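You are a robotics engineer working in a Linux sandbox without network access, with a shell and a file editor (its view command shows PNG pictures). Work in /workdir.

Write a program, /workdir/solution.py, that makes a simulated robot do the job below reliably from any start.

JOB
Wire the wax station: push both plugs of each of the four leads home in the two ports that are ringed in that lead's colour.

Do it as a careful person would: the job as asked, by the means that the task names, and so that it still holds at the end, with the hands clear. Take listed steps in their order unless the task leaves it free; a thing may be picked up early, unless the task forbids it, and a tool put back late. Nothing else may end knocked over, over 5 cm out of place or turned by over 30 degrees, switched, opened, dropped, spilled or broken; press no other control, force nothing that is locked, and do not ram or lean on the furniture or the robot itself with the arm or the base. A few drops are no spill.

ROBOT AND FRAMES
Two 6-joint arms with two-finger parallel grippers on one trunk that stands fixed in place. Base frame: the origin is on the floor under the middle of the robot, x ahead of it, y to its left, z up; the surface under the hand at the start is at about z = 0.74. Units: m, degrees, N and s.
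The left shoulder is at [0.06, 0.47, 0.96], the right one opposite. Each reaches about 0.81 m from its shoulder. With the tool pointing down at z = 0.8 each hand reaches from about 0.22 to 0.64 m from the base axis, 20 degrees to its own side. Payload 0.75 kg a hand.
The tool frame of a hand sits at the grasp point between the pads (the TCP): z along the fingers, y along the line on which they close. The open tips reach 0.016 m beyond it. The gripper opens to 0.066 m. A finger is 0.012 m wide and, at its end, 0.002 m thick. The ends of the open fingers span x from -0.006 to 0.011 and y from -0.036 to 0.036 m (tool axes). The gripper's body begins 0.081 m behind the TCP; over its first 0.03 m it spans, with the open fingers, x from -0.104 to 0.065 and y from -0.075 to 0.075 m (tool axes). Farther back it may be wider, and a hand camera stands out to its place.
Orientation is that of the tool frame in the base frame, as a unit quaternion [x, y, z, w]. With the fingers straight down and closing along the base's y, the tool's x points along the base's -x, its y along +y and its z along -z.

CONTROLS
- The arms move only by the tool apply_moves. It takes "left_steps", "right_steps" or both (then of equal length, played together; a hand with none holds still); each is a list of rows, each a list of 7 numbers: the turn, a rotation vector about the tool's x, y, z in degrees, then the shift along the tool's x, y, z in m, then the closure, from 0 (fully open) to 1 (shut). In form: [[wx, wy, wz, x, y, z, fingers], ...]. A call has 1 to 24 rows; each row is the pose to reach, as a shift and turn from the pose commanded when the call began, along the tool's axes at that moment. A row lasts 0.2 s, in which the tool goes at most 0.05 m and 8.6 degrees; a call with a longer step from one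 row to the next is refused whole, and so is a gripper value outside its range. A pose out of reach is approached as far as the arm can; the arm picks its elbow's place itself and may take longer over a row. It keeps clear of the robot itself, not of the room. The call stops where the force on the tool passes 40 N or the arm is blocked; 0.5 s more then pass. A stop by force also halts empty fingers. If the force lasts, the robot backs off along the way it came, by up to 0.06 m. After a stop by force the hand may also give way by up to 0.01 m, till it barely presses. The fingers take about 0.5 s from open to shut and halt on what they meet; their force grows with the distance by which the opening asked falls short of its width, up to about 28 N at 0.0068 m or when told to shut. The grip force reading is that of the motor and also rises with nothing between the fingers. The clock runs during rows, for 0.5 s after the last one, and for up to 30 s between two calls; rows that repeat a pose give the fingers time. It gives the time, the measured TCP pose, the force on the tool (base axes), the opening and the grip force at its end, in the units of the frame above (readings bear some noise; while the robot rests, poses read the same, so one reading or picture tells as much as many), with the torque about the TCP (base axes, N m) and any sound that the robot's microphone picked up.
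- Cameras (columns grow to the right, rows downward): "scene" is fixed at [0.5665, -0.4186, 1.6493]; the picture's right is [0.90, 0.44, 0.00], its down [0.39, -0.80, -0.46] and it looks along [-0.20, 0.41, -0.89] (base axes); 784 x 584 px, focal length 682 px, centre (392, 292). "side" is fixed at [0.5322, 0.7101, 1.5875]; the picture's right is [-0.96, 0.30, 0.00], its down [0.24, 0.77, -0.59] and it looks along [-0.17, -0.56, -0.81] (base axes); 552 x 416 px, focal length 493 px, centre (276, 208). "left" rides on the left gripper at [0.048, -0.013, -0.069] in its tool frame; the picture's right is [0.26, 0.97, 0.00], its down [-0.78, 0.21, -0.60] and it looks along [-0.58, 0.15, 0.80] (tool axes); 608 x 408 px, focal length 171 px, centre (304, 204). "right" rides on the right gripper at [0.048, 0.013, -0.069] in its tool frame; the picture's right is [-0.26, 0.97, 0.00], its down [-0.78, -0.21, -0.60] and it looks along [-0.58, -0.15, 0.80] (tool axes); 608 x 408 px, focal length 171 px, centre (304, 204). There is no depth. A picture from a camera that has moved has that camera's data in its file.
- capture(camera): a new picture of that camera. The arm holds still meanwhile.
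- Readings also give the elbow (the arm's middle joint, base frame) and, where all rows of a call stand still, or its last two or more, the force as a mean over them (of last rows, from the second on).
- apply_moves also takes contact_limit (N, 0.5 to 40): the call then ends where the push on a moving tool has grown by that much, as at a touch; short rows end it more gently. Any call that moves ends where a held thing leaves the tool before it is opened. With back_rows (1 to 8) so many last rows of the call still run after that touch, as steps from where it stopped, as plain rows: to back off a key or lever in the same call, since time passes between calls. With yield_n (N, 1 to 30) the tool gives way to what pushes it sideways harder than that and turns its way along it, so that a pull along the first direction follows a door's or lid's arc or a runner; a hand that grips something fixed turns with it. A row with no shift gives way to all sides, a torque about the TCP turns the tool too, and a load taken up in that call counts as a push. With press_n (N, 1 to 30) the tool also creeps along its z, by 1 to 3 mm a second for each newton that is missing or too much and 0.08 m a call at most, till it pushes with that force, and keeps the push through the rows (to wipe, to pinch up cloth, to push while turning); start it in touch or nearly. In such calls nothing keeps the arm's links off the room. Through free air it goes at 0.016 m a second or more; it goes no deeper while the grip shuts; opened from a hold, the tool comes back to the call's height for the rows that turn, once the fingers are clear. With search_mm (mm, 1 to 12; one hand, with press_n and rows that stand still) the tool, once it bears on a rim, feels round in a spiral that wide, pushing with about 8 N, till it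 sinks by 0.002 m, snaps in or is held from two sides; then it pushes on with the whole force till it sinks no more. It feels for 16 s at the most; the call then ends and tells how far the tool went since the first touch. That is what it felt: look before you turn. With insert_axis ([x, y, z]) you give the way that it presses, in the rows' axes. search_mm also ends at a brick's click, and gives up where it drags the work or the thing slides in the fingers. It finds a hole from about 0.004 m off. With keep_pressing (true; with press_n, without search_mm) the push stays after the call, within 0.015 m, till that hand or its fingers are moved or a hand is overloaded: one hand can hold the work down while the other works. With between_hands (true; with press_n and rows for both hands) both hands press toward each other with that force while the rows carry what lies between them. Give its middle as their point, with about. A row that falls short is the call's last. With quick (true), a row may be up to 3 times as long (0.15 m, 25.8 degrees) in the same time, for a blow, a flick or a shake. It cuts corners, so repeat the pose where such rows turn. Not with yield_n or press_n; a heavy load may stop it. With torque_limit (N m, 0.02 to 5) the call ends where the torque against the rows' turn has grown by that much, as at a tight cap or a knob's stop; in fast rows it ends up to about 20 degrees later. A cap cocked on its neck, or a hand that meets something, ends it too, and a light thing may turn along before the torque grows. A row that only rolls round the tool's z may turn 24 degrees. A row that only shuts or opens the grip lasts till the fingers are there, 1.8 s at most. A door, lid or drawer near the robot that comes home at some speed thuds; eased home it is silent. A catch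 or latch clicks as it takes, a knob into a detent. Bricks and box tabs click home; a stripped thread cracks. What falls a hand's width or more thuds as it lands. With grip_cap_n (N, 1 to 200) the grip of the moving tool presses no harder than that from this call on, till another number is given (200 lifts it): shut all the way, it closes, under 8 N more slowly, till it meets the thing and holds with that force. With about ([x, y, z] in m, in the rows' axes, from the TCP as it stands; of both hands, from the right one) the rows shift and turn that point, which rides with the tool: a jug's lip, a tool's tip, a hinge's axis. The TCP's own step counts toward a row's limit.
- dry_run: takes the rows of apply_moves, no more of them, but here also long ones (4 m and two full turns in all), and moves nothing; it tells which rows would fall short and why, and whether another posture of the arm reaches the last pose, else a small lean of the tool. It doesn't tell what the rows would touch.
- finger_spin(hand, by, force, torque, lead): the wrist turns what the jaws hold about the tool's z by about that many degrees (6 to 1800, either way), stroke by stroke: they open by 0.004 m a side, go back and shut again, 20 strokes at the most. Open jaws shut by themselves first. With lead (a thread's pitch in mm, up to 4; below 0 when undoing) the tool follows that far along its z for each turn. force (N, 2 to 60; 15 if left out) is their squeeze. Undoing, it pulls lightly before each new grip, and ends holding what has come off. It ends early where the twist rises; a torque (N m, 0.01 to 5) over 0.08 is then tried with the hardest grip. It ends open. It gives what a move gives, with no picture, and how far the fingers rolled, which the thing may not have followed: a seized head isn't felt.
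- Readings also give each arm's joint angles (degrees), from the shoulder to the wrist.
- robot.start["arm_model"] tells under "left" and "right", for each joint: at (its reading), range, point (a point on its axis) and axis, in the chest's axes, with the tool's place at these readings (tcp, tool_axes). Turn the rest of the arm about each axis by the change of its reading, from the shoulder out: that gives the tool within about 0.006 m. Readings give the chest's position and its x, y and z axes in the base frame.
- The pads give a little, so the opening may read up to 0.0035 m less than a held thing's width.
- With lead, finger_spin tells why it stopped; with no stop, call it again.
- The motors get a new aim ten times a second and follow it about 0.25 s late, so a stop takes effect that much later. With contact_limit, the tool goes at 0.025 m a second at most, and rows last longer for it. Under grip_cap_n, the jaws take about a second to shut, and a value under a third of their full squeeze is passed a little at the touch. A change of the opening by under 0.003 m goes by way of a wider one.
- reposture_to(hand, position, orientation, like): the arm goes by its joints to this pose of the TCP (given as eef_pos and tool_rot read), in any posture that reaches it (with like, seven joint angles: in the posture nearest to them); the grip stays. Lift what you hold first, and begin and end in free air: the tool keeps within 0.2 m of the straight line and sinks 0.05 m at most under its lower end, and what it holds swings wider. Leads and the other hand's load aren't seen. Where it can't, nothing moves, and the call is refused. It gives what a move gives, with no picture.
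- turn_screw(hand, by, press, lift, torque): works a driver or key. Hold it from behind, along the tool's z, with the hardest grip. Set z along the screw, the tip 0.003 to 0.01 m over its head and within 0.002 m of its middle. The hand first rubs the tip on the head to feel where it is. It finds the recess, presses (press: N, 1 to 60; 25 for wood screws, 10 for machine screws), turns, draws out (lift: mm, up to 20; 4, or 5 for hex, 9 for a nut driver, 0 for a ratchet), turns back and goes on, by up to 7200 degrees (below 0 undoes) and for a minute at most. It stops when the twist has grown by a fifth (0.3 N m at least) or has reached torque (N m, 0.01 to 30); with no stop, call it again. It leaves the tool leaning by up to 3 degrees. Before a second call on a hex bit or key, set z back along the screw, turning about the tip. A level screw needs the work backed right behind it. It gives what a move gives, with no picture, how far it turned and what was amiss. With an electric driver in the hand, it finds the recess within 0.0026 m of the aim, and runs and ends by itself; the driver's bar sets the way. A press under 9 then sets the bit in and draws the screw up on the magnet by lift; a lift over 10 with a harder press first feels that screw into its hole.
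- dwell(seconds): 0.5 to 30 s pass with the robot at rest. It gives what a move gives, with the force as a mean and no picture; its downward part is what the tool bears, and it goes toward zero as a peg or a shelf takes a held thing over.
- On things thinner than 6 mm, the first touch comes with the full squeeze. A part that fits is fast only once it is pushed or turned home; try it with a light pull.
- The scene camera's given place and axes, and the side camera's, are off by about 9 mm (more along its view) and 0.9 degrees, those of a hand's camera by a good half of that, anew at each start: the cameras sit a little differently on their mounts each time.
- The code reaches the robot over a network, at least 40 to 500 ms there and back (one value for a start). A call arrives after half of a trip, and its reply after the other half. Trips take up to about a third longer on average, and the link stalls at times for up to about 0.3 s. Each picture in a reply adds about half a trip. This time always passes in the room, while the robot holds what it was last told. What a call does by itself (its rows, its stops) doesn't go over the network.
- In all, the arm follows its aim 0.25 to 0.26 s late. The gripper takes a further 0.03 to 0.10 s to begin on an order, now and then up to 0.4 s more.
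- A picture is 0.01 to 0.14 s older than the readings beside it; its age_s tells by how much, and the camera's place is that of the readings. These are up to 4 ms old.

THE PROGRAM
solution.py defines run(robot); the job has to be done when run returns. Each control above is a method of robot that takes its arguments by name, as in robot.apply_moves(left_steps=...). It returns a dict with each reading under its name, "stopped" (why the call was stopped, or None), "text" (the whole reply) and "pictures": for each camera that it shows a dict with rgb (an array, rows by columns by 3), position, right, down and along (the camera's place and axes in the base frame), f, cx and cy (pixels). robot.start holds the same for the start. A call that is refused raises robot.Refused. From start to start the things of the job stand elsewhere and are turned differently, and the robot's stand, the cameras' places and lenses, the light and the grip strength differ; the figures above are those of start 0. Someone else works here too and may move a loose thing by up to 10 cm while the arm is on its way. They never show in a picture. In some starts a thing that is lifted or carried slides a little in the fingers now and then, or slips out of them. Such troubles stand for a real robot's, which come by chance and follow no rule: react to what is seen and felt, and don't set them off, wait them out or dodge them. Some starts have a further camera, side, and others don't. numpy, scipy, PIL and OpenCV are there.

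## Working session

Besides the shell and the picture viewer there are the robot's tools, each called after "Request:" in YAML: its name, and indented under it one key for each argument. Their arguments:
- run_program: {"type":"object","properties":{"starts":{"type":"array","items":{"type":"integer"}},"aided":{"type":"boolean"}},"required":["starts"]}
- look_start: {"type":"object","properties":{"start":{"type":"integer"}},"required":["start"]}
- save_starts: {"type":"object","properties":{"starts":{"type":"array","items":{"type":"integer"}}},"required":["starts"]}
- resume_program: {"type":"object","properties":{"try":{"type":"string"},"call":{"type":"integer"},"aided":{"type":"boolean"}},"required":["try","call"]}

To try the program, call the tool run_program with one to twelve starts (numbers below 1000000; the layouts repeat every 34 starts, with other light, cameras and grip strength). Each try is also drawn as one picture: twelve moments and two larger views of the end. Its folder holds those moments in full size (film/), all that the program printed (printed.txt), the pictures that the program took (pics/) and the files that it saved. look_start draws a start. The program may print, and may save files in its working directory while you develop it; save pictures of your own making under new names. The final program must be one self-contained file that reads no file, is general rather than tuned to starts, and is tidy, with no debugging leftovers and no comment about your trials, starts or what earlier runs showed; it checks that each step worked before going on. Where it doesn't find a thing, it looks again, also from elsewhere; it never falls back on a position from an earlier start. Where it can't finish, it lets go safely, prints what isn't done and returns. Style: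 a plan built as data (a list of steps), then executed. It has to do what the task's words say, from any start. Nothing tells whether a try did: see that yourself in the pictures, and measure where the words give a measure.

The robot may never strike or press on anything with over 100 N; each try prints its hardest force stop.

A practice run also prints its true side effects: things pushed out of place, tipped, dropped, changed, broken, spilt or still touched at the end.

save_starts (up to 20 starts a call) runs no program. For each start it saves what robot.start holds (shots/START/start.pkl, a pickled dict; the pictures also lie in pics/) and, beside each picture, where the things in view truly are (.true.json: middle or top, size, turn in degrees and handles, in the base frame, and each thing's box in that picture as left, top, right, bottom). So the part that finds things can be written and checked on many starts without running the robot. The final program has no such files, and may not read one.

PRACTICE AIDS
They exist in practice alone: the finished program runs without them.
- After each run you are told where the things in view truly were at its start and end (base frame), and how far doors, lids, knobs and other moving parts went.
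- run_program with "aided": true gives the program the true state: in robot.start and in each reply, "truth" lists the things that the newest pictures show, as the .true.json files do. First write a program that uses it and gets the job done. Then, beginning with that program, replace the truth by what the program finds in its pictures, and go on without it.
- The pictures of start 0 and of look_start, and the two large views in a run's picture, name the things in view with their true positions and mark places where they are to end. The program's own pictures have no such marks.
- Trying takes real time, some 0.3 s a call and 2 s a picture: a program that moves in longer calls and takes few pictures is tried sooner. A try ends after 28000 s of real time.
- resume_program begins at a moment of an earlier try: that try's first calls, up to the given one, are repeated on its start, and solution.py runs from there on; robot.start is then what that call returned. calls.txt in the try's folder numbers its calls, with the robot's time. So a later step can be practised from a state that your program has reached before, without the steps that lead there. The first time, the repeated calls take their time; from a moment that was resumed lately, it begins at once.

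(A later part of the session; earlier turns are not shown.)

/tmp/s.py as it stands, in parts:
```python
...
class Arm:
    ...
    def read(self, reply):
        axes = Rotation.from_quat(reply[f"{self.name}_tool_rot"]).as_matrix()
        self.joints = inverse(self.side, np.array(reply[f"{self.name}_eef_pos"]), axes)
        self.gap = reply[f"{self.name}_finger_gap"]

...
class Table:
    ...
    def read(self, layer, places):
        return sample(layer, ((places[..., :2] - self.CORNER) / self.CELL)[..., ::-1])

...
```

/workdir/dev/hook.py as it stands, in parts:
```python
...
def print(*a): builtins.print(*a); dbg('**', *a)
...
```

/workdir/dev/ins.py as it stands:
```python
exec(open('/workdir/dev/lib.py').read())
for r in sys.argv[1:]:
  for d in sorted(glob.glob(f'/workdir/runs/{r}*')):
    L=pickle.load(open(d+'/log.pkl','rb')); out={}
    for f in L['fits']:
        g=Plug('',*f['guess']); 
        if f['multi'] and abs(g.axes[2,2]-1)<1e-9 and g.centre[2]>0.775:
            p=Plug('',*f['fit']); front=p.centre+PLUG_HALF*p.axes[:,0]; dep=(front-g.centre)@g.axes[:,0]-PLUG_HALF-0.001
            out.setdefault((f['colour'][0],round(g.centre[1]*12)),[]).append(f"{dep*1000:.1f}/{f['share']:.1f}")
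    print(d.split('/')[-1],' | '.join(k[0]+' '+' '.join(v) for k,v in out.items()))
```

View /workdir/dev/a.png

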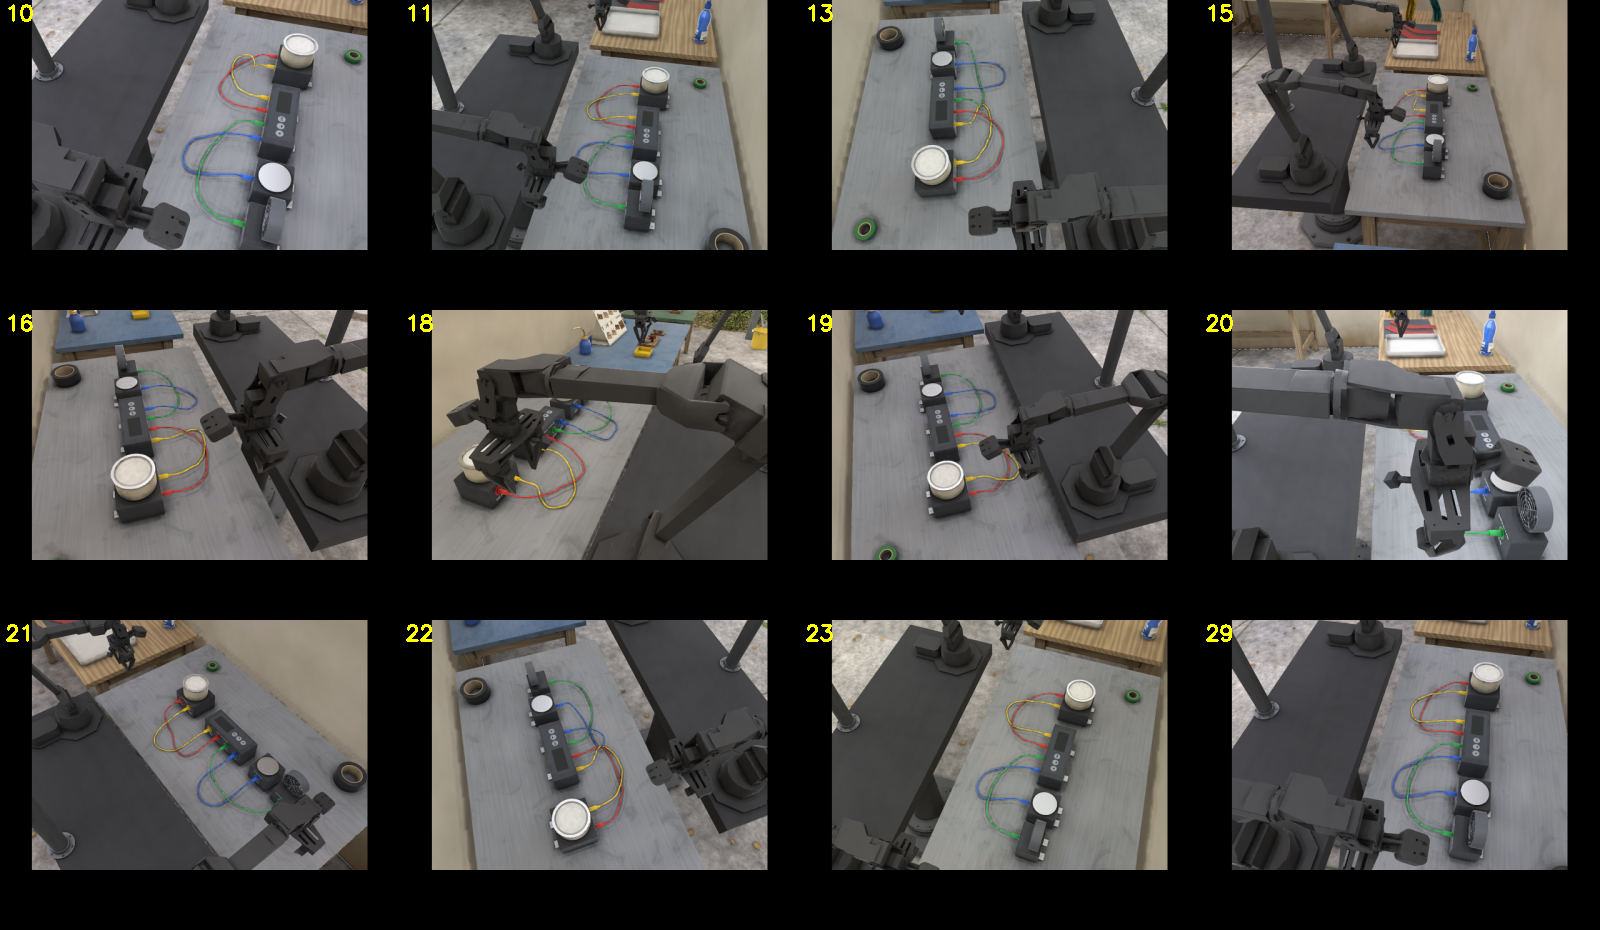

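View /workdir/runs/017_start18/film.png

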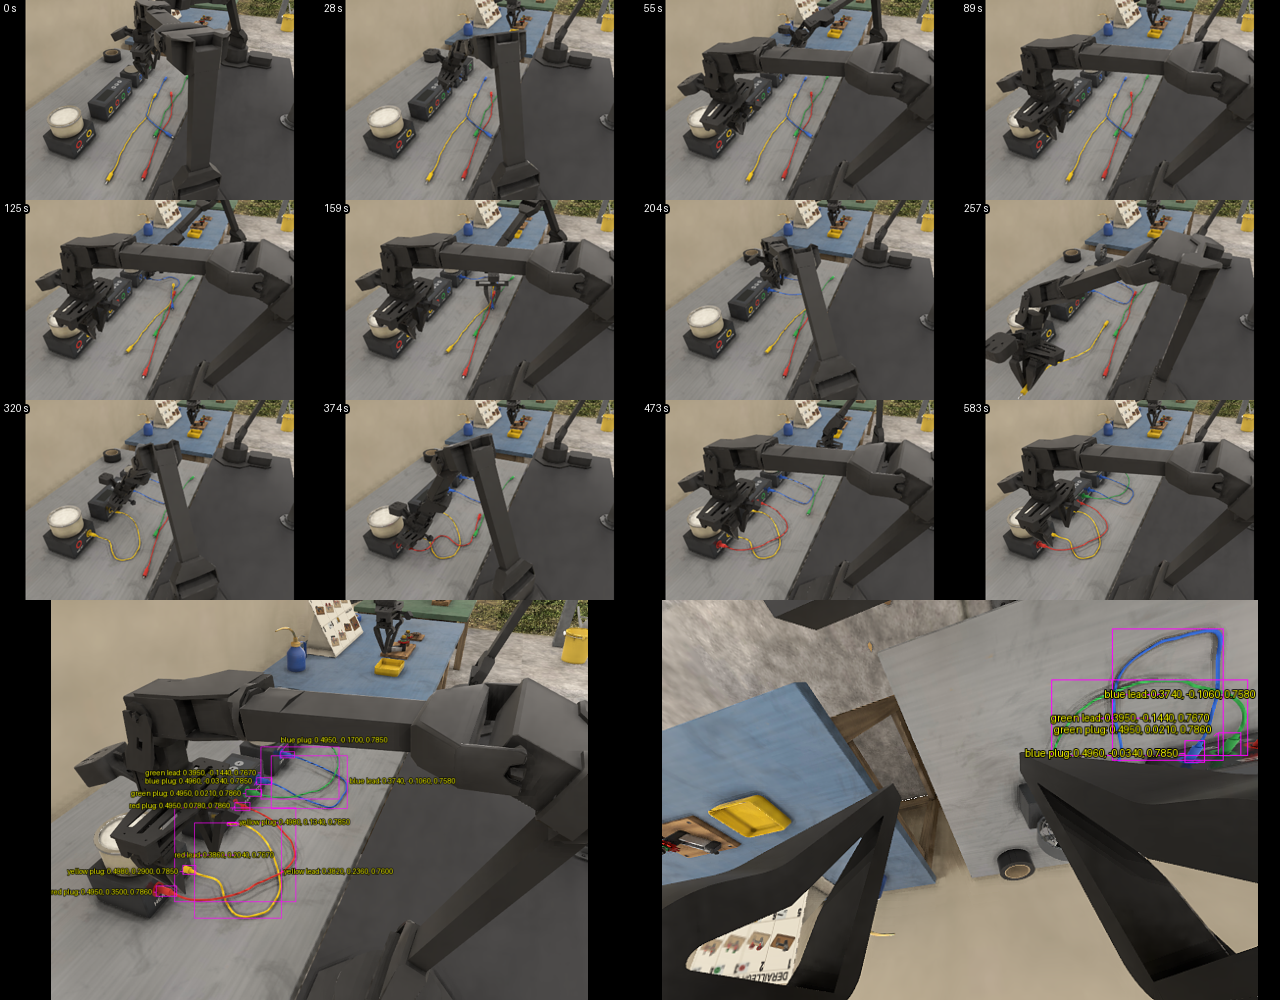

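```bash
cd /workdir; python3 dev/ins.py 017; cat runs/017_start18/printed.txt; grep -h "failed" runs/017_*/printed.txt | sort | uniq -c
```

```text
017_start10 r 0.1/0.6 -1.0/0.8 | b -0.4/0.8 -0.8/0.8 | r -0.5/0.8 -0.7/0.8 | b -0.2/0.8 -0.6/0.8 | y -0.1/0.8 -0.1/0.8 | y -5.7/0.8 -5.8/0.9 -0.4/0.9 -0.5/0.8 | g -4.9/0.9 -5.3/0.8 0.4/0.9 0.3/0.8 | g 0.3/0.8
017_start11 b 0.4/0.7 0.2/0.6 0.1/0.6 -0.3/0.7 | b 0.1/0.7 -0.3/0.7 | y -0.2/0.8 -0.4/0.8 | y -0.4/0.8 -0.5/0.8 | g 0.3/0.6 -0.2/0.6 | g -0.2/0.7 -0.2/0.8 | r 0.1/0.7 -0.4/0.7 | r -0.1/0.7
017_start13 y -0.1/0.8 -0.5/0.8 | g 0.3/0.8 -0.2/0.6 | y -0.4/0.8 -0.3/0.8 | g -0.4/0.6 -0.3/0.6 | b -0.5/0.6 -0.6/0.6 | b 0.3/0.6 -0.0/0.6 | r 0.2/0.8 -0.2/0.8 | r -0.4/0.7
017_start15 b 0.3/0.8 -0.2/0.8 | g 0.5/0.8 -0.2/0.8 | g -0.4/0.8 -0.5/0.7 | b -0.2/0.8 -0.5/0.8 | r -0.3/0.6 -0.5/0.7 | r 0.0/0.7 -0.1/0.7 | y -0.2/0.8 -0.3/0.8 | y -0.2/0.8
017_start16 y -0.2/0.8 -0.5/0.8 | y -0.4/0.8 -0.5/0.8 | g -0.1/0.7 -0.3/0.7 | g -0.1/0.7 -0.0/0.8 | r -0.1/0.8 -0.3/0.8 | r -0.1/0.8 -0.4/0.8 | b -0.3/0.8 -0.3/0.8 | b 0.1/0.7
017_start18 b 0.0/0.6 -0.3/0.7 | b 0.0/0.6 -0.2/0.6 | y -0.1/0.8 -0.4/0.8 | y -0.5/0.8 -1.0/0.8 | r 0.0/0.7 -0.1/0.8 | r 0.0/0.7 -0.1/0.8 | g -0.2/0.6 -0.2/0.7 | g -0.1/0.6
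017_start19 r -0.3/0.6 -1.4/0.7 -1.3/0.7 -0.2/0.6 | r 0.0/0.6 -0.7/0.6 | g 0.1/0.7 -0.1/0.7 | g -0.4/0.8 -0.6/0.6 | b 0.2/0.7 0.0/0.7 | b -0.2/0.7 -0.2/0.8 | y -0.3/0.7 -0.5/0.7 | y -0.4/0.7 -0.4/0.7
017_start20 b -0.0/0.8 -0.6/0.8 | b -0.4/0.7 -0.3/0.7 | r -0.1/0.8 -0.4/0.8 | r -0.3/0.8 -0.4/0.8 | y 0.0/0.9 -0.1/0.9 | y 0.1/0.8 -0.1/0.9 | g 0.0/0.6 -0.0/0.7 | g 0.4/0.7
017_start21 y -0.1/0.8 0.0/0.9 | y -0.1/0.9 -0.6/0.9 | b -0.2/0.8 -0.3/0.9 | b -1.1/0.9 -0.8/0.8 | r 0.1/0.8 -0.3/0.8 | r -0.3/0.9 -0.2/0.8 | g -0.0/0.8 -0.2/0.8 | g 0.1/0.8
017_start22 g 0.1/0.6 -0.6/0.6 | g -0.0/0.8 -0.4/0.8 | r 0.1/0.7 -0.4/0.8 | r -0.3/0.8 -0.5/0.8 | y -0.4/0.8 -0.4/0.8 | y -0.2/0.8 -0.6/0.8 | b -0.3/0.8 -0.2/0.8 | b -0.0/0.8
017_start23 r 0.4/0.7 -0.5/0.7 | r -0.3/0.7 -0.5/0.8 | y -0.0/0.8 -0.4/0.8 | y -0.3/0.8 -0.2/0.8 | b 0.3/0.8 -0.1/0.7 | b -0.3/0.8 -0.3/0.8 | g -0.1/0.7 -0.3/0.8 | g -0.1/0.7
017_start29 y -0.1/0.8 -0.3/0.8 | y 0.1/0.9 -0.2/0.9 | r 0.2/0.8 0.0/0.8 | r -0.0/0.9 -0.2/0.9 | b -0.0/0.8 -0.1/0.8 | b -0.1/0.8 -0.0/0.8 | g 0.4/0.7 -0.0/0.8 | g -0.1/0.8
Blue plug, right hand: seat it.
Blue plug, right hand: seat it.
Yellow plug, left hand: seat it.
Yellow plug, left hand: seat it.
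Red plug, left hand: seat it.
Red plug, left hand: seat it.
Green plug, right hand: seat it.
Green plug, right hand: seat it.
Done: all eight plugs are home.
      2 Step 'grasp' failed: the fingers did not close on the plug alone.
      1 Step 'hover' failed: the plug is not where it was.
      1 Step 'inspect' failed: a green plug is loose.
      1 Step 'inspect' failed: a red plug is loose.
      1 Step 'inspect' failed: a yellow plug is loose.
```

```bash
cd /workdir; ls runs/017_start18/pics | tail -10; python3 dev/br.py 017_start18 | tail -30; cat dev/lg.py
```

```text
336_right.json
336_right.png
339_left.json
339_left.png
341_left.json
341_left.png
343_left.json
343_left.png
345_left.json
345_left.png
      left hand: seat it.
      p48 fit [0.3 0.1 2.] p0.7 y0.2 s0.97 S down [2.1 -2.2 2.8] gap 11.8
      p49 fit [-0.2 0.1 2.] p2.1 y0.2 s0.72 ring[0.6 -0.6] S 0:-18.5(1.0,-1.3) 0:-14.0(-0.4,-0.6) 0:-11.5(1.1,-1.0) 0:-9.2(1.1,-0.3) 4:-8.7(1.3,0.4) 8:-8.0 12:-6.9 16:-6.2 20:-5.0 SNAP 24:-1.5 24:-0.8 ring[0.2 0.3]
      p50 fit [1. 0.5 0.3] p-1.9 y-1.0 s0.74 (review) (review)
[233 t450 p52] PLAN  g[273, 156, 742]104 g[261, -332, 742]-105
[233 t450 p52] MOVE cost 0.30 g[261, -332, 742]-105 port y -0.304 hold [1.7 0. 13.8] tilt 30 roll -8 gap 0.024 seat -10 tail g[273, 156, 742]104 crowd 0.00
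      right hand: seat it.
      p53 fit [1.7 -0.1 1.9] p0.4 y0.2 s0.94 S down [2.2 2.2 2.1] gap 11.3
[240 t473 p53] towed to [317. -469. 816.] tail g[283, 12, 742]94?
      p54 fit [-1. -0.2 0.9] p0.8 y-0.6 s0.58 ring[0.3 -0.5] S 0:-18.3(-0.4,-1.4) 0:-14.2(0.4,-0.5) 0:-11.3(-0.1,-0.7) 0:-10.3(0.4,-0.6) 4:-7.9(-2.4,-0.1) 8:-6.7 12:-5.6 16:-4.2 20:-2.4 24:-0.6 SNAP 28:1.9 28:2.1 ring[0.5 -0.2]
      p55 fit [0.8 -0.2 0.3] p-2.2 y0.4 s0.61 (review)
[262 t505 p56] PLAN  g[281, 29, 742]89
[262 t505 p56] MOVE cost 0.51 g[281, 29, 742]89 port y 0.017 hold [1.2 0. 12.8] tilt 30 roll 0 gap 0.024 seat 20 tail None crowd 0.00
      right hand: seat it.
      p57 fit [0.6 -0.3 1.2] p-0.8 y-0.3 s0.96 S down [2.2 2. 2.8] gap 11.3
      p58 fit [-0.9 0.1 -0.2] p0.6 y-0.3 s0.60 ring[0.2 0.2] S 0:-17.3(-0.5,-0.9) 0:-14.7(1.3,0.8) 0:-11.3(0.1,1.3) 0:-9.3(-0.4,0.1) 4:-8.0(-0.2,0.1) 8:-5.8 12:-4.0 16:-3.0 20:-1.2 BLK SNAP 24:-0.0 BLK 24:1.0 ring[0.2 0.5]
      p59 fit [1. -0.3 0.2] p-2.0 y1.5 s0.58
[289 t550 p59] PLAN 
      ring[0.6 -0.]
      p60 fit [0.8 -0.2 0.2] p-2.5 y-0.3 s0.65 ring[0.4 0.1]
      p61 fit [0.8 0. 0.2] p-1.6 y-0.3 s0.67 ring[0.4 0.4]
      p62 fit [0.8 0.1 0.3] p-1.7 y-0.6 s0.63 ring[-0.1 0.2]
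      p63 fit [0.9 0.5 0.4] p-1.6 y-1.3 s0.78 ring[0.2 0.5]
      p64 fit [0. -0.1 0.3] p-0.0 y-0.4 s0.82 ring[0.2 0.4]
      p65 fit [0.6 0.1 0.3] p-0.1 y-0.3 s0.82 ring[0.2 1.1]
      p66 fit [0.9 0.1 0.3] p-1.4 y-0.1 s0.78
[304 t577 p66] PLAN 
[307 t583 p66] ** Done: all eight plugs are home.
[307 t583 p66] END real 1235 cpu 64
     
"""lg.py run scale ncol crop(x0,y0,x1,y1|-) picture numbers..."""
exec(open('/workdir/dev/lib.py').read())
L=load(sys.argv[1]); sc=float(sys.argv[2]); nc=int(sys.argv[3]); crop=sys.argv[4]; ims=[]
idx=[k for a in sys.argv[5:] for k in (range(int(a.split('-')[0]),int(a.split('-')[1])+1) if '-' in a else [int(a)])]
for i in idx:
    n=L['P'][i][0]; im=pic(L,i)['rgb'][:,:,::-1]
    im=im[::-1,::-1] if n in('left','right') else cv2.resize(im,(608,408))
    if crop!='-': x0,y0,x1,y1=map(int,crop.split(',')); im=im[y0:y1,x0:x1]
    im=cv2.resize(im,None,fx=sc,fy=sc,interpolation=cv2.INTER_CUBIC if sc>1 else cv2.INTER_AREA)
    cv2.putText(im,str(i),(5,20),0,0.7,(0,255,255),2); ims.append(im)
sheet(ims,nc)
```

```bash
cd /workdir; python3 dev/br.py 017_start10 | cut -c1-220 | head -150
```

```text
[0 t0 p0] PLAN 
[33 t62 p16] red [508.9 354.5 784.] 0.4 5
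[33 t62 p16] yellow [509.5 294.5 784.1] 0.5 6
[33 t62 p16] yellow [511. 138.5 784.1] 0.6 9
[33 t62 p16] red [511.6 82.3 784.3] 0.6 8
[33 t62 p16] green [512.1 26.2 784.4] 0.6 9
[33 t62 p16] blue [512.6 -29.8 784.4] 0.6 9
[33 t62 p16] blue [514.1 -165.9 784.6] 0.6 8
[33 t62 p16] green [515.5 -295.7 784.7] 0.6 6
[33 t62 p16] [0.5 0.1 -0. -0.2 0.7 0.7] [2.1 1.6 -0.1] [-0. -0.1 -0.]
[33 t62 p16] [1.2 0.4 -0.4 -1.5 -2. -0.8] [1.4 -0.2 6.] [0.4 0.3 -0.]
[33 t62 p16] PLAN  g[290, -186, 745]-85 r[466, -153, 745]-69 b[367, -223, 745]-98 y[400, -74, 745]-109 y[375, 405, 745]98 r[362, 320, 745]96 b[447, 250, 746]87 g[250, 301, 745]94
[33 t62 p16] MOVE cost 0.08 r[362, 320, 745]96 port y 0.354 hold [1.2 0. 12.8] tilt 30 roll 0 gap 0.024 seat 15 tail r[466, -153, 745]-69 crowd 0.00
      left hand: seat it.
      p17 fit [2.4 0.3 0.6] p-1.0 y0.2 s0.95 S down [0.6 -0.3 2.4] gap 11.7
[41 t103 p17] towed to [253. 552. 818.] tail r[394, 87, 745]-73?
      p18 fit [-0.6 -0. 0.6] p1.8 y0.1 s0.72 ring[0 0.1] S 0:-18.6(-0.1,-0.9) 0:-15.2(0.0,-0.2) 0:-12.0(0.1,0.4) 0:-9.5(-0.4,0.3) 4:-8.4(-0.6,0.6) 8:-6.9 12:-5.8 16:-4.5 20:-2.1 SNAP 24:-0.2 24:-0.0 ring[-0.1 0.]
      p19 fit [1.1 0.3 0.3] p-2.6 y-0.3 s0.64 (review)
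[62 t136 p20] PLAN  y[383, -42, 745]-76 r[366, 82, 746]-75 g[290, -186, 745]-85? b[367, -223, 745]-98? y[375, 405, 745]98? g[250, 301, 745]94?
      (review)
[69 t151 p23] PLAN  y[384, -40, 745]-75 b[363, -132, 745]-86 y[372, 420, 745]120 b[472, 324, 745]62 g[247, 304, 745]95 r[366, 82, 746]-75 g[290, -186, 745]-85?
[69 t151 p23] MOVE cost 0.23 b[363, -132, 745]-86 port y -0.166 hold [1.2 0. 12.8] tilt 30 roll 0 gap 0.024 seat 0 tail b[472, 324, 745]62 crowd 0.00
      right hand: seat it.
      p24 fit [1.1 0.5 0.8] p-0.3 y0.5 s0.96 S down [0.3 -0.3 2.5] gap 11.4
[77 t188 p24] towed to [255. -514. 898.] tail b[369, -76, 745]76?
      p25 fit [-0.3 0.3 0.3] p0.5 y0.1 s0.83 ring[0.3 -0.1] S 0:-18.2(0.2,-0.8) 0:-14.9(0.0,-0.6) 0:-12.1(0.0,-0.4) 0:-9.5(0.4,-0.0) 4:-9.1(0.8,0.1) 8:-8.0 12:-7.2 16:-4.8 20:-3.4 24:-1.0 SNAP 28:1.1 28:1.6 ring[0.4 -0.2
      p26 fit [0.6 -0.2 0.3] p-1.6 y0.9 s0.81 (review)
[99 t222 p27] PLAN  y[369, -112, 745]-96 g[287, -189, 745]-86 b[361, -78, 745]61 r[385, -74, 745]-90 y[372, 420, 745]120? g[247, 304, 745]95?
[99 t222 p27] MOVE cost 2.52 r[385, -74, 745]-90 port y 0.082 hold [1.2 0. 14.7] tilt 5 roll 0 gap 0.019 seat None tail None crowd 0.01
      right hand: lay it.
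      p28 fit [1.4 -0.4 -0.1] p0.1 y-0.5 s0.91 S down [2.5 1.6 2.4] gap 11.8 down [5.5 3.5 5.5] (review)
[112 t250 p29] PLAN  g[288, -190, 745]-86 r[346, -13, 745]-91 y[369, -101, 745]-87 b[360, -77, 745]57 y[372, 420, 745]120? g[247, 304, 745]95?
[112 t250 p29] MOVE cost 2.40 r[346, -13, 745]-91 port y 0.082 hold [1.2 0. 12.8] tilt 30 roll 0 gap 0.024 seat 0 tail None crowd 0.18
      left hand: seat it.
      p30 fit [1. -0.2 1.4] p-1.0 y0.2 s0.86 S down [1. -3.7 7.] gap 11.5
      p31 fit [1. -0. 1.7] p-0.8 y0.7 s0.79 ring[0 0.] S 0:-18.4(0.4,-0.8) 0:-14.8(-0.2,0.2) 0:-12.7(0.4,0.7) 0:-10.2(-0.7,-0.1) 4:-8.8(-0.8,0.0) 8:-7.4 12:-6.3 16:-5.4 SNAP 20:-1.2 20:1.7 ring[0 0.1]
      p32 fit [0.5 0.5 0.3] p-1.9 y-1.4 s0.77 (review)
[140 t301 p33] PLAN  y[384, -94, 746]-75 b[360, -77, 746]56 g[288, -190, 745]-86? y[372, 420, 745]120? g[247, 304, 745]95?
[140 t301 p33] MOVE cost 0.94 b[360, -77, 746]56 port y -0.030 hold [-1.9 0. 13.3] tilt 22 roll 0 gap 0.024 seat 10 tail None crowd 0.00
      right hand: seat it.
      p34 fit [0. 0. 0.8] p0.4 y-0.1 s0.97 S down [0.2 1.1 1.3] gap 11.9
      p35 fit [1.2 0.3 -0.1] p1.3 y0.8 s0.85 ring[0 -0.1] S 0:-18.0(-0.3,-0.1) 0:-15.1(0.5,-0.5) 0:-12.0(0.1,-0.6) 0:-9.1(-0.8,-0.3) 4:-8.3(0.6,0.2) 8:-8.0 12:-6.0 16:-4.3 20:-3.0 24:-1.0 BLK SNAP 28:0.7 BLK 28:0.8 ring[
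      p36 fit [0.8 -0.2 0.2] p-1.7 y0.7 s0.84 (review) (review)
[174 t365 p38] PLAN  g[321, -180, 745]-69 y[384, -96, 745]-75 y[340, 389, 745]78 g[247, 304, 745]95?
[174 t365 p38] MOVE cost 0.03 y[340, 389, 745]78 port y 0.294 hold [1.2 0. 12.8] tilt 30 roll 0 gap 0.024 seat 10 tail y[384, -96, 745]-75 crowd 0.00
      left hand: seat it.
      p39 fit [0.7 0.3 0.5] p-0.4 y0.2 s0.98 S down [0.5 -0.3 3.1] gap 11.9
[183 t396 p39] towed to [373. 551. 980.] tail y[380, 161, 745]-89?
      p40 fit [-1.4 0.1 0.7] p1.5 y0.4 s0.77 ring[-0.2 0.] S 0:-21.4(-0.1,0.2) 0:-19.4(-0.2,-0.7) 0:-16.1(0.1,0.4) 0:-13.3(-0.4,-0.2) 4:-11.8(-0.6,0.6) 8:-10.6 12:-7.3 16:-5.7 20:-4.5 SNAP 24:-1.9 24:-0.7 ring[-0.2 0.5]
      p41 fit [0.9 0.3 0.3] p-0.9 y-0.7 s0.81 (review)
[204 t428 p42] PLAN  y[351, 129, 745]-91 g[321, -180, 745]-69? g[247, 304, 745]95?
[204 t428 p42] MOVE cost 1.30 y[351, 129, 745]-91 port y 0.139 hold [3.8 0. 11.3] tilt 30 roll 0 gap 0.019 seat 0 tail None crowd 0.03
      left hand: seat it.
      p43 fit [0.8 0.7 0.3] p-0.6 y0.3 s0.93 S down [0.8 -0.4 3.6] gap 12.0
      p44 fit [0.4 0. 0.9] p0.6 y-0.3 s0.93 ring[0 0.2] S 0:-22.5(-0.8,0.6) 0:-18.7(-0.4,0.2) 0:-14.1(-0.9,0.3) 0:-14.4(-0.1,-0.8) 4:-12.8(-0.7,0.4) 8:-11.9 12:-8.7 16:-7.0 20:-6.5 24:-5.9 28:-5.7 32:-3.9 BLK 36:3.9 ring
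      p45 fit [-4.7 0. 0.] p-0.0 y-0.3 s0.85
[232 t475 p45] ** Step 'inspect' failed: a yellow plug is loose.
[232 t475 p45] PLAN  g[321, -180, 745]-69? g[247, 304, 745]95?
[232 t475 p45] MOVE cost 0.00 y[497, 139, 784]1 port y 0.139 hold [1.2 0. 12.8] tilt 30 roll 0 gap 0.024 seat 0 tail None crowd 0.00
      left hand: seat it. ring[-0.1 0.3]
      p46 fit [-4.8 -0. 0.] p0.7 y-0.2 s0.89 S down [-1.1 -0.2 -0.1] gap 12.1 4:-5.9(-0.7,0.6) 8:-5.8 12:-5.6 16:-4.6 SNAP 20:-0.8 20:-0.3 ring[0.3 0.4]
      p47 fit [0.6 0.1 0.2] p-0.3 y-0.6 s0.91 (review) (review)
[255 t516 p49] PLAN  g[250, 304, 745]94 g[322, -178, 745]-68
[255 t516 p49] MOVE cost 2.31 g[322, -178, 745]-68 port y -0.296 hold [1.2 0. 12.8] tilt 30 roll 0 gap 0.024 seat -10 tail g[250, 304, 745]94 crowd 0.16
      right hand: seat it.
      p50 fit [1.3 -0.1 1.1] p-0.1 y0.3 s0.97 S down [0.8 1.5 5.1] gap 11.7
[264 t548 p50] towed to [345. -453. 820.] tail g[284, 28, 745]97?
      p51 fit [-0.8 0.2 0.4] p2.3 y-0.2 s0.82 ring[0.2 -0.2] S 0:-18.3(0.2,-0.3) 0:-14.9(-0.1,0.1) 0:-12.0(-0.9,-1.1) 0:-8.9(-0.0,0.0) 4:-8.0(0.7,-0.3) 8:-6.8 12:-5.0 16:-3.5 20:-0.3 24:4.5 ring[0.2 -0.]
      p52 fit [-3.9 0.6 -0.1] p0.1 y-1.3 s0.85
[282 t575 p52] ** Step 'inspect' failed: a green plug is loose.
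[282 t575 p52] PLAN  g[284, 28, 745]97?
[282 t575 p52] MOVE cost 0.00 g[502, -296, 785]1 port y -0.296 hold [1.2 0. 12.8] tilt 30 roll -5 gap 0.024 seat -5 tail None crowd 0.00
      right hand: seat it. ring[-0.1 -0.2]
      p53 fit [-4.3 0.5 -0.] p0.1 y-1.2 s0.82 S down [0.6 -0.6 0.2] gap 11.9 4:-5.1(0.4,-0.3) 8:-5.0 12:-4.6 16:-4.1 SNAP 20:-1.1 20:-0.4 ring[0.3 -0.1]
      p54 fit [1.4 -0.2 0.2] p-2.2 y0.3 s0.85 (review)
[299 t601 p55] PLAN  g[288, 39, 745]100
[299 t601 p55] MOVE cost 0.29 g[288, 39, 745]100 port y 0.026 hold [1.2 0. 12.8] tilt 30 roll 0 gap 0.024 seat 25 tail None crowd 0.00
      right hand: seat it.
      p56 fit [0.3 1.1 0.9] p0.4 y-0.3 s0.97 S down [0.6 0.6 2.] gap 11.5
      p57 fit [0.1 0.3 -0.4] p0.5 y0.0 s0.81 ring[-0.1 0.2] S 0:-18.4(-0.0,-0.2) 0:-15.3(-0.2,0.2) 0:-11.9(-0.1,-0.2) 0:-8.8(-0.0,0.2) 4:-7.9(0.1,0.3) 8:-6.7 12:-5.8 16:-4.3 20:-3.2 BLK 24:-0.3 BLK SNAP 28:1.0 BLK 28:2.2
      p58 fit [1.3 0.1 0.3] p-1.7 y0.5 s0.80
[327 t651 p58] PLAN 
      ring[0.3 0.2]
      p59 fit [1.3 -0. 0.2] p-1.9 y-0.1 s0.84 ring[0.3 -0.1]
      p60 fit [0.2 -0.2 0.2] p-0.8 y0.8 s0.85 ring[0.1 0.2]
      p61 fit [0.4 -0.1 0.2] p-0.9 y0.4 s0.82 ring[0 0.4]
      p62 fit [0.3 0.6 0.2] p-0.8 y-1.3 s0.82 ring[-0.1 0.5]
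      p63 fit [0.5 0.1 0.3] p-0.3 y-0.5 s0.84 ring[0 0.1]
      p64 fit [0.9 0.2 0.2] p-0.7 y-0.4 s0.82 ring[0.1 0.2]
      p65 fit [0. -0.3 0.2] p-0.0 y0.9 s0.79
[342 t680 p65] PLAN 
[345 t687 p65] ** Done: all eight plugs are home.
[345 t687 p65] END real 1483 cpu 64
     
```

```bash
cd /workdir; python3 dev/lg.py 017_start18 1.6 4 180,110,430,330 59-66
```

```text
(no output)
```

View /workdir/dev/a.png

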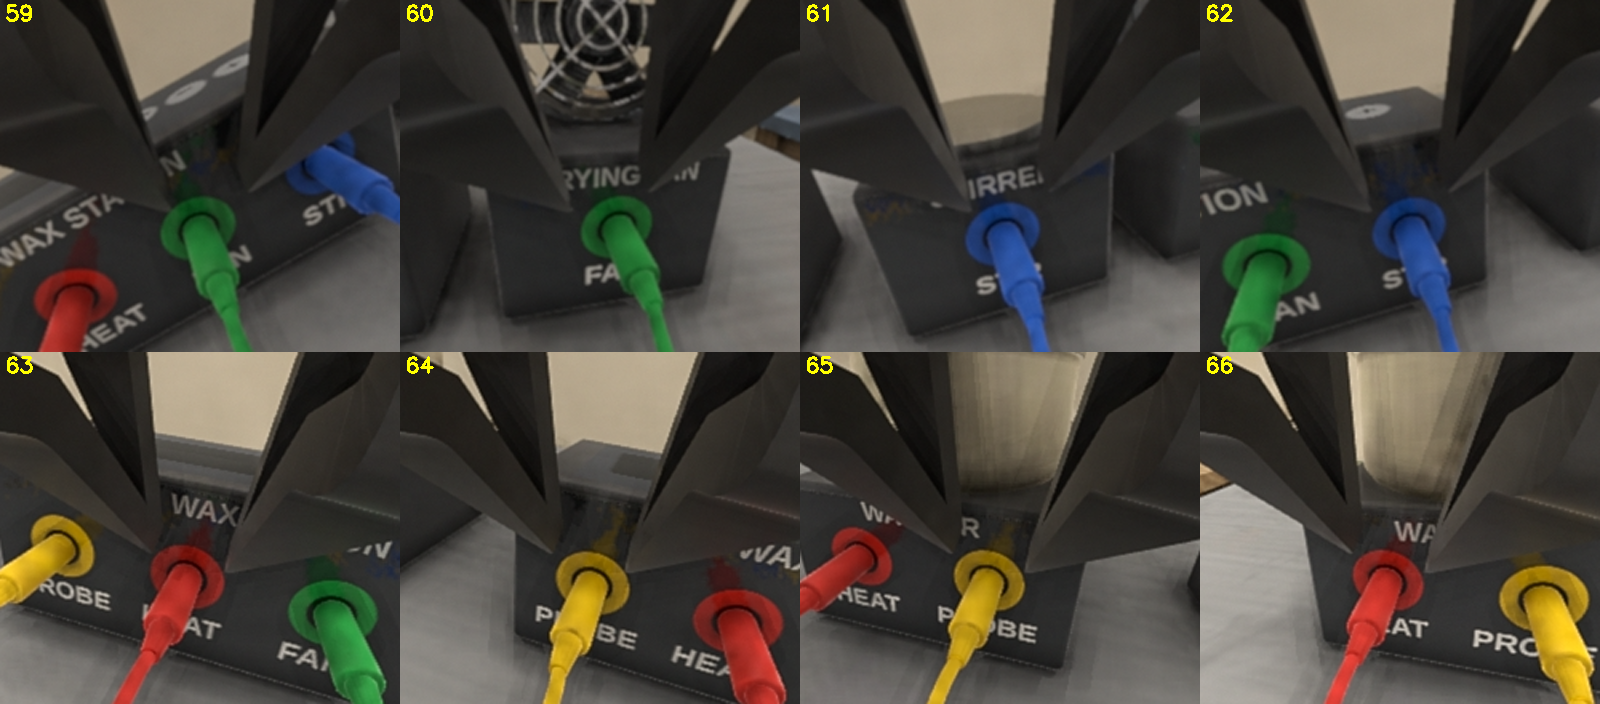

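```bash
cd /workdir; cp -r src src_v17; cat src/*.py > /tmp/s.py; awk 'length>120{print FILENAME": "FNR": "length}' src/*.py; python3 -m pyflakes /tmp/s.py 2>&1 | head; python3 - <<'E'
import ast,re
s=open('/tmp/s.py').read(); t=ast.parse(s)
names=set()
for n in ast.walk(t):
    if isinstance(n,(ast.FunctionDef,ast.ClassDef)): names.add(n.name)
    if isinstance(n,ast.Name) and isinstance(n.ctx,ast.Store): names.add(n.id)
    if isinstance(n,ast.Attribute) and isinstance(n.ctx,ast.Store): names.add(n.attr)
    if isinstance(n,ast.alias): names.add(n.asname or n.name)
    if isinstance(n,ast.arg): names.add(n.arg)
for k in sorted(names):
    if len(re.findall(r'\b'+re.escape(k)+r'\b',s))<2: print('once',k)
E
cat dev/mock.py | head -60
```

```text
src/20_arm.py: 125: 122
src/30_vision.py: 348: 121
src/30_vision.py: 370: 122
src/30_vision.py: 371: 125
src/40_table.py: 61: 121
python3.13: No module named pyflakes
once run
exec(open('/workdir/dev/lib.py').read())
import json,time,io,contextlib
YS=np.array([.354,.294,.138,.082,.026,-.03,-.166,-.296]); COL='red yellow yellow red green blue blue green'.split()
class Fake:
    class Refused(Exception): pass
    def __init__(s,start):
        s.start=start; s.t=0; s.calls=0; s.pose={h:(np.array(start[h+'_eef_pos']),Rotation.from_quat(start[h+'_tool_rot']).as_matrix()) for h in ('left','right')}; s.gap=dict(left=.066,right=.066); s.minclear=1; s.job=None; s.minarm=1; s.snap=0
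    def apply_moves(s,contact_limit=None,**kw):
        (k,rows),=kw.items(); h=k.split('_')[0]; p,R=s.pose[h]; rows=np.array(rows); assert len(rows)<=24
        st=np.diff(np.r_[np.zeros((1,7)),rows],axis=0); assert norm(st[:,3:6]).max()<=0.05,norm(st[:,3:6]).max()
        Q=rot(np.r_[np.zeros((1,3)),rows[:,:3]]*DEG); assert Rotation.from_matrix(transposed(Q[:-1])@Q[1:]).magnitude().max()<8.6*DEG
        P=p+rows[:,3:6]@R.T; A=R@Q[1:]; s.pose[h]=P[-1],A[-1]; s.gap[h]=max((1-rows[-1,6])*.066,0.0115); s.t+=0.2*len(rows)+0.8; s.calls+=1
        o='left' if h=='right' else 'right'; H=posed(hand_points(s.gap[h]),P,A); s.minarm=min(s.minarm,norm(H[:,::5,None]-posed(hand_points(.03),*s.pose[o])[::5]).min())
        if s.job.row.ports and len(rows)>9: s.minclear=min(s.minclear,s.job.table.clearance(H).min())
        r=dict(stopped=None)
        for g in s.pose: r[g+'_eef_pos']=s.pose[g][0]; r[g+'_tool_rot']=Rotation.from_matrix(s.pose[g][1]).as_quat(); r[g+'_finger_gap']=s.gap[g]
        return r
class MJob(Job):
    def look(s,arm): s.robot.t+=0.5
    def calibrate(s):
        s.row.ports=s.P; s.row.calibrate=lambda:None; s.table.plugs=list(s.T)
    def look_down(s,target,distance):
        s.table.study=lambda v:None; Job.look_down(s,target,distance)
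        s.table.plugs=[p for p in s.table.plugs if norm(p.centre-target)>0.15]+[p for p in s.T if norm(p.centre-target)<=0.15]
        for p in s.T:
            if norm(p.centre-target)<=0.15: p.fresh=True
    def hover(s,m):
        s.go(m.arm,*tool_pose(m.plug,m.grip.hold,m.grip.roll,HOVER),gap=m.grip.gap); s.table.plugs=[p for p in s.table.plugs if p is not m.plug]; s.T=[p for p in s.T if p is not m.plug]; s.log.append(f"{m.plug.colour[0]}{m.arm.name[0].upper()}{'' if m.roll is not None else '*'}{round(m.grip.roll/DEG) or ''}/{'' if m.roll is None else round(m.roll/DEG)}")
    def lay_down(s,*m): Job.lay_down(s,*m); s.T.append(s.table.plugs[-1]); s.log.append(str(np.round(s.T[-1].centre[:2],2))+str(round(heading(s.T[-1].axes[:,0])/DEG)))
    def tow(s,m):
        t=m.tail.plug; a=t.centre; Job.tow(s,m); s.log.append('tow%s(%.2f %.2f %.2f|%.2f %.2f o%.2f)'%('!'*int(m.tail.stuck),*m.arm.pose()[0],*(t.centre[:2]-a[:2]),overshoot(t,m.tail.port)))
    def draw_out(s,m): m.port.state='empty'; s.log.append('OUT')
    def find_held(s,m,v): return None
    def find_port(s,p,v,pl): return replace(p)
    def press(s,m,port):
        m.arm.advance(*tool_pose(port.plug(-0.001),m.arm.hold,m.roll),port.axis); s.robot.t+=12; return True
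    def inspect(s,port,just_left=None):
        if not just_left: m=s.port_move(port); s.go(m.arm,*tool_pose(m.plug,m.grip.hold,m.roll,HOVER),gap=OPEN_GAP)
        port.state='home'
JOINT_PLAY[:]=0
for n in map(int,sys.argv[1:]):
    rng=np.random.default_rng(n); st=pickle.load(open(f'/workdir/shots/{n%34}/start.pkl','rb')); T=json.load(open(f'/workdir/shots/{n%34}/pics/000_scene.true.json'))['things']
    R=Fake(st); J=MJob(R); R.job=J; J.T=[]; J.log=[]
    for t in T:
        if 'plug' in t['name']:
            col=t['name'].split()[0]; c=np.array(t['centre']); ks=[np.array(k) for u in T if u['name']==col+' lead' for k in u['corners']]
            if not ks: continue
            a=unit((c-min(ks,key=lambda k:norm(k-c)))*[1,1,0]); J.T.append(Plug(col,c,frame_along(a)))
    fx=max(.513,max(p.centre[0] for p in J.T)+0.012); ys=YS+np.mean([p.centre[1] for p in J.T])-0.05
    J.P=sorted([Port(c,np.array([fx,y,.7855])) for c,y in zip(COL,ys)],key=lambda p:-p.position[1])
    t0=time.process_time(); out=io.StringIO()
    with contextlib.redirect_stdout(out):
        for k in range(MOST_PLANS):
            plan=J.next_plan()
            if not plan: break
            J.execute(plan)
        for a in J.arms.values(): J.execute([(J.park,a)])
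    print(n,'home',sum(p.state=='home' for p in J.P),'left',len(J.T),'fx %.2f t %.0f calls %d cpu %.1f clear %.4f arms %.2f'%(fx,R.t,R.calls,time.process_time()-t0,R.minclear,R.minarm),' '.join(J.log),*[l for l in out.getvalue().split('\n') if 'fail' in l][:4])
    for p in J.T:
        print('   left',p.colour,p.centre,round(heading(p.axes[:,0])/DEG),'ports',ys.round(2))
```

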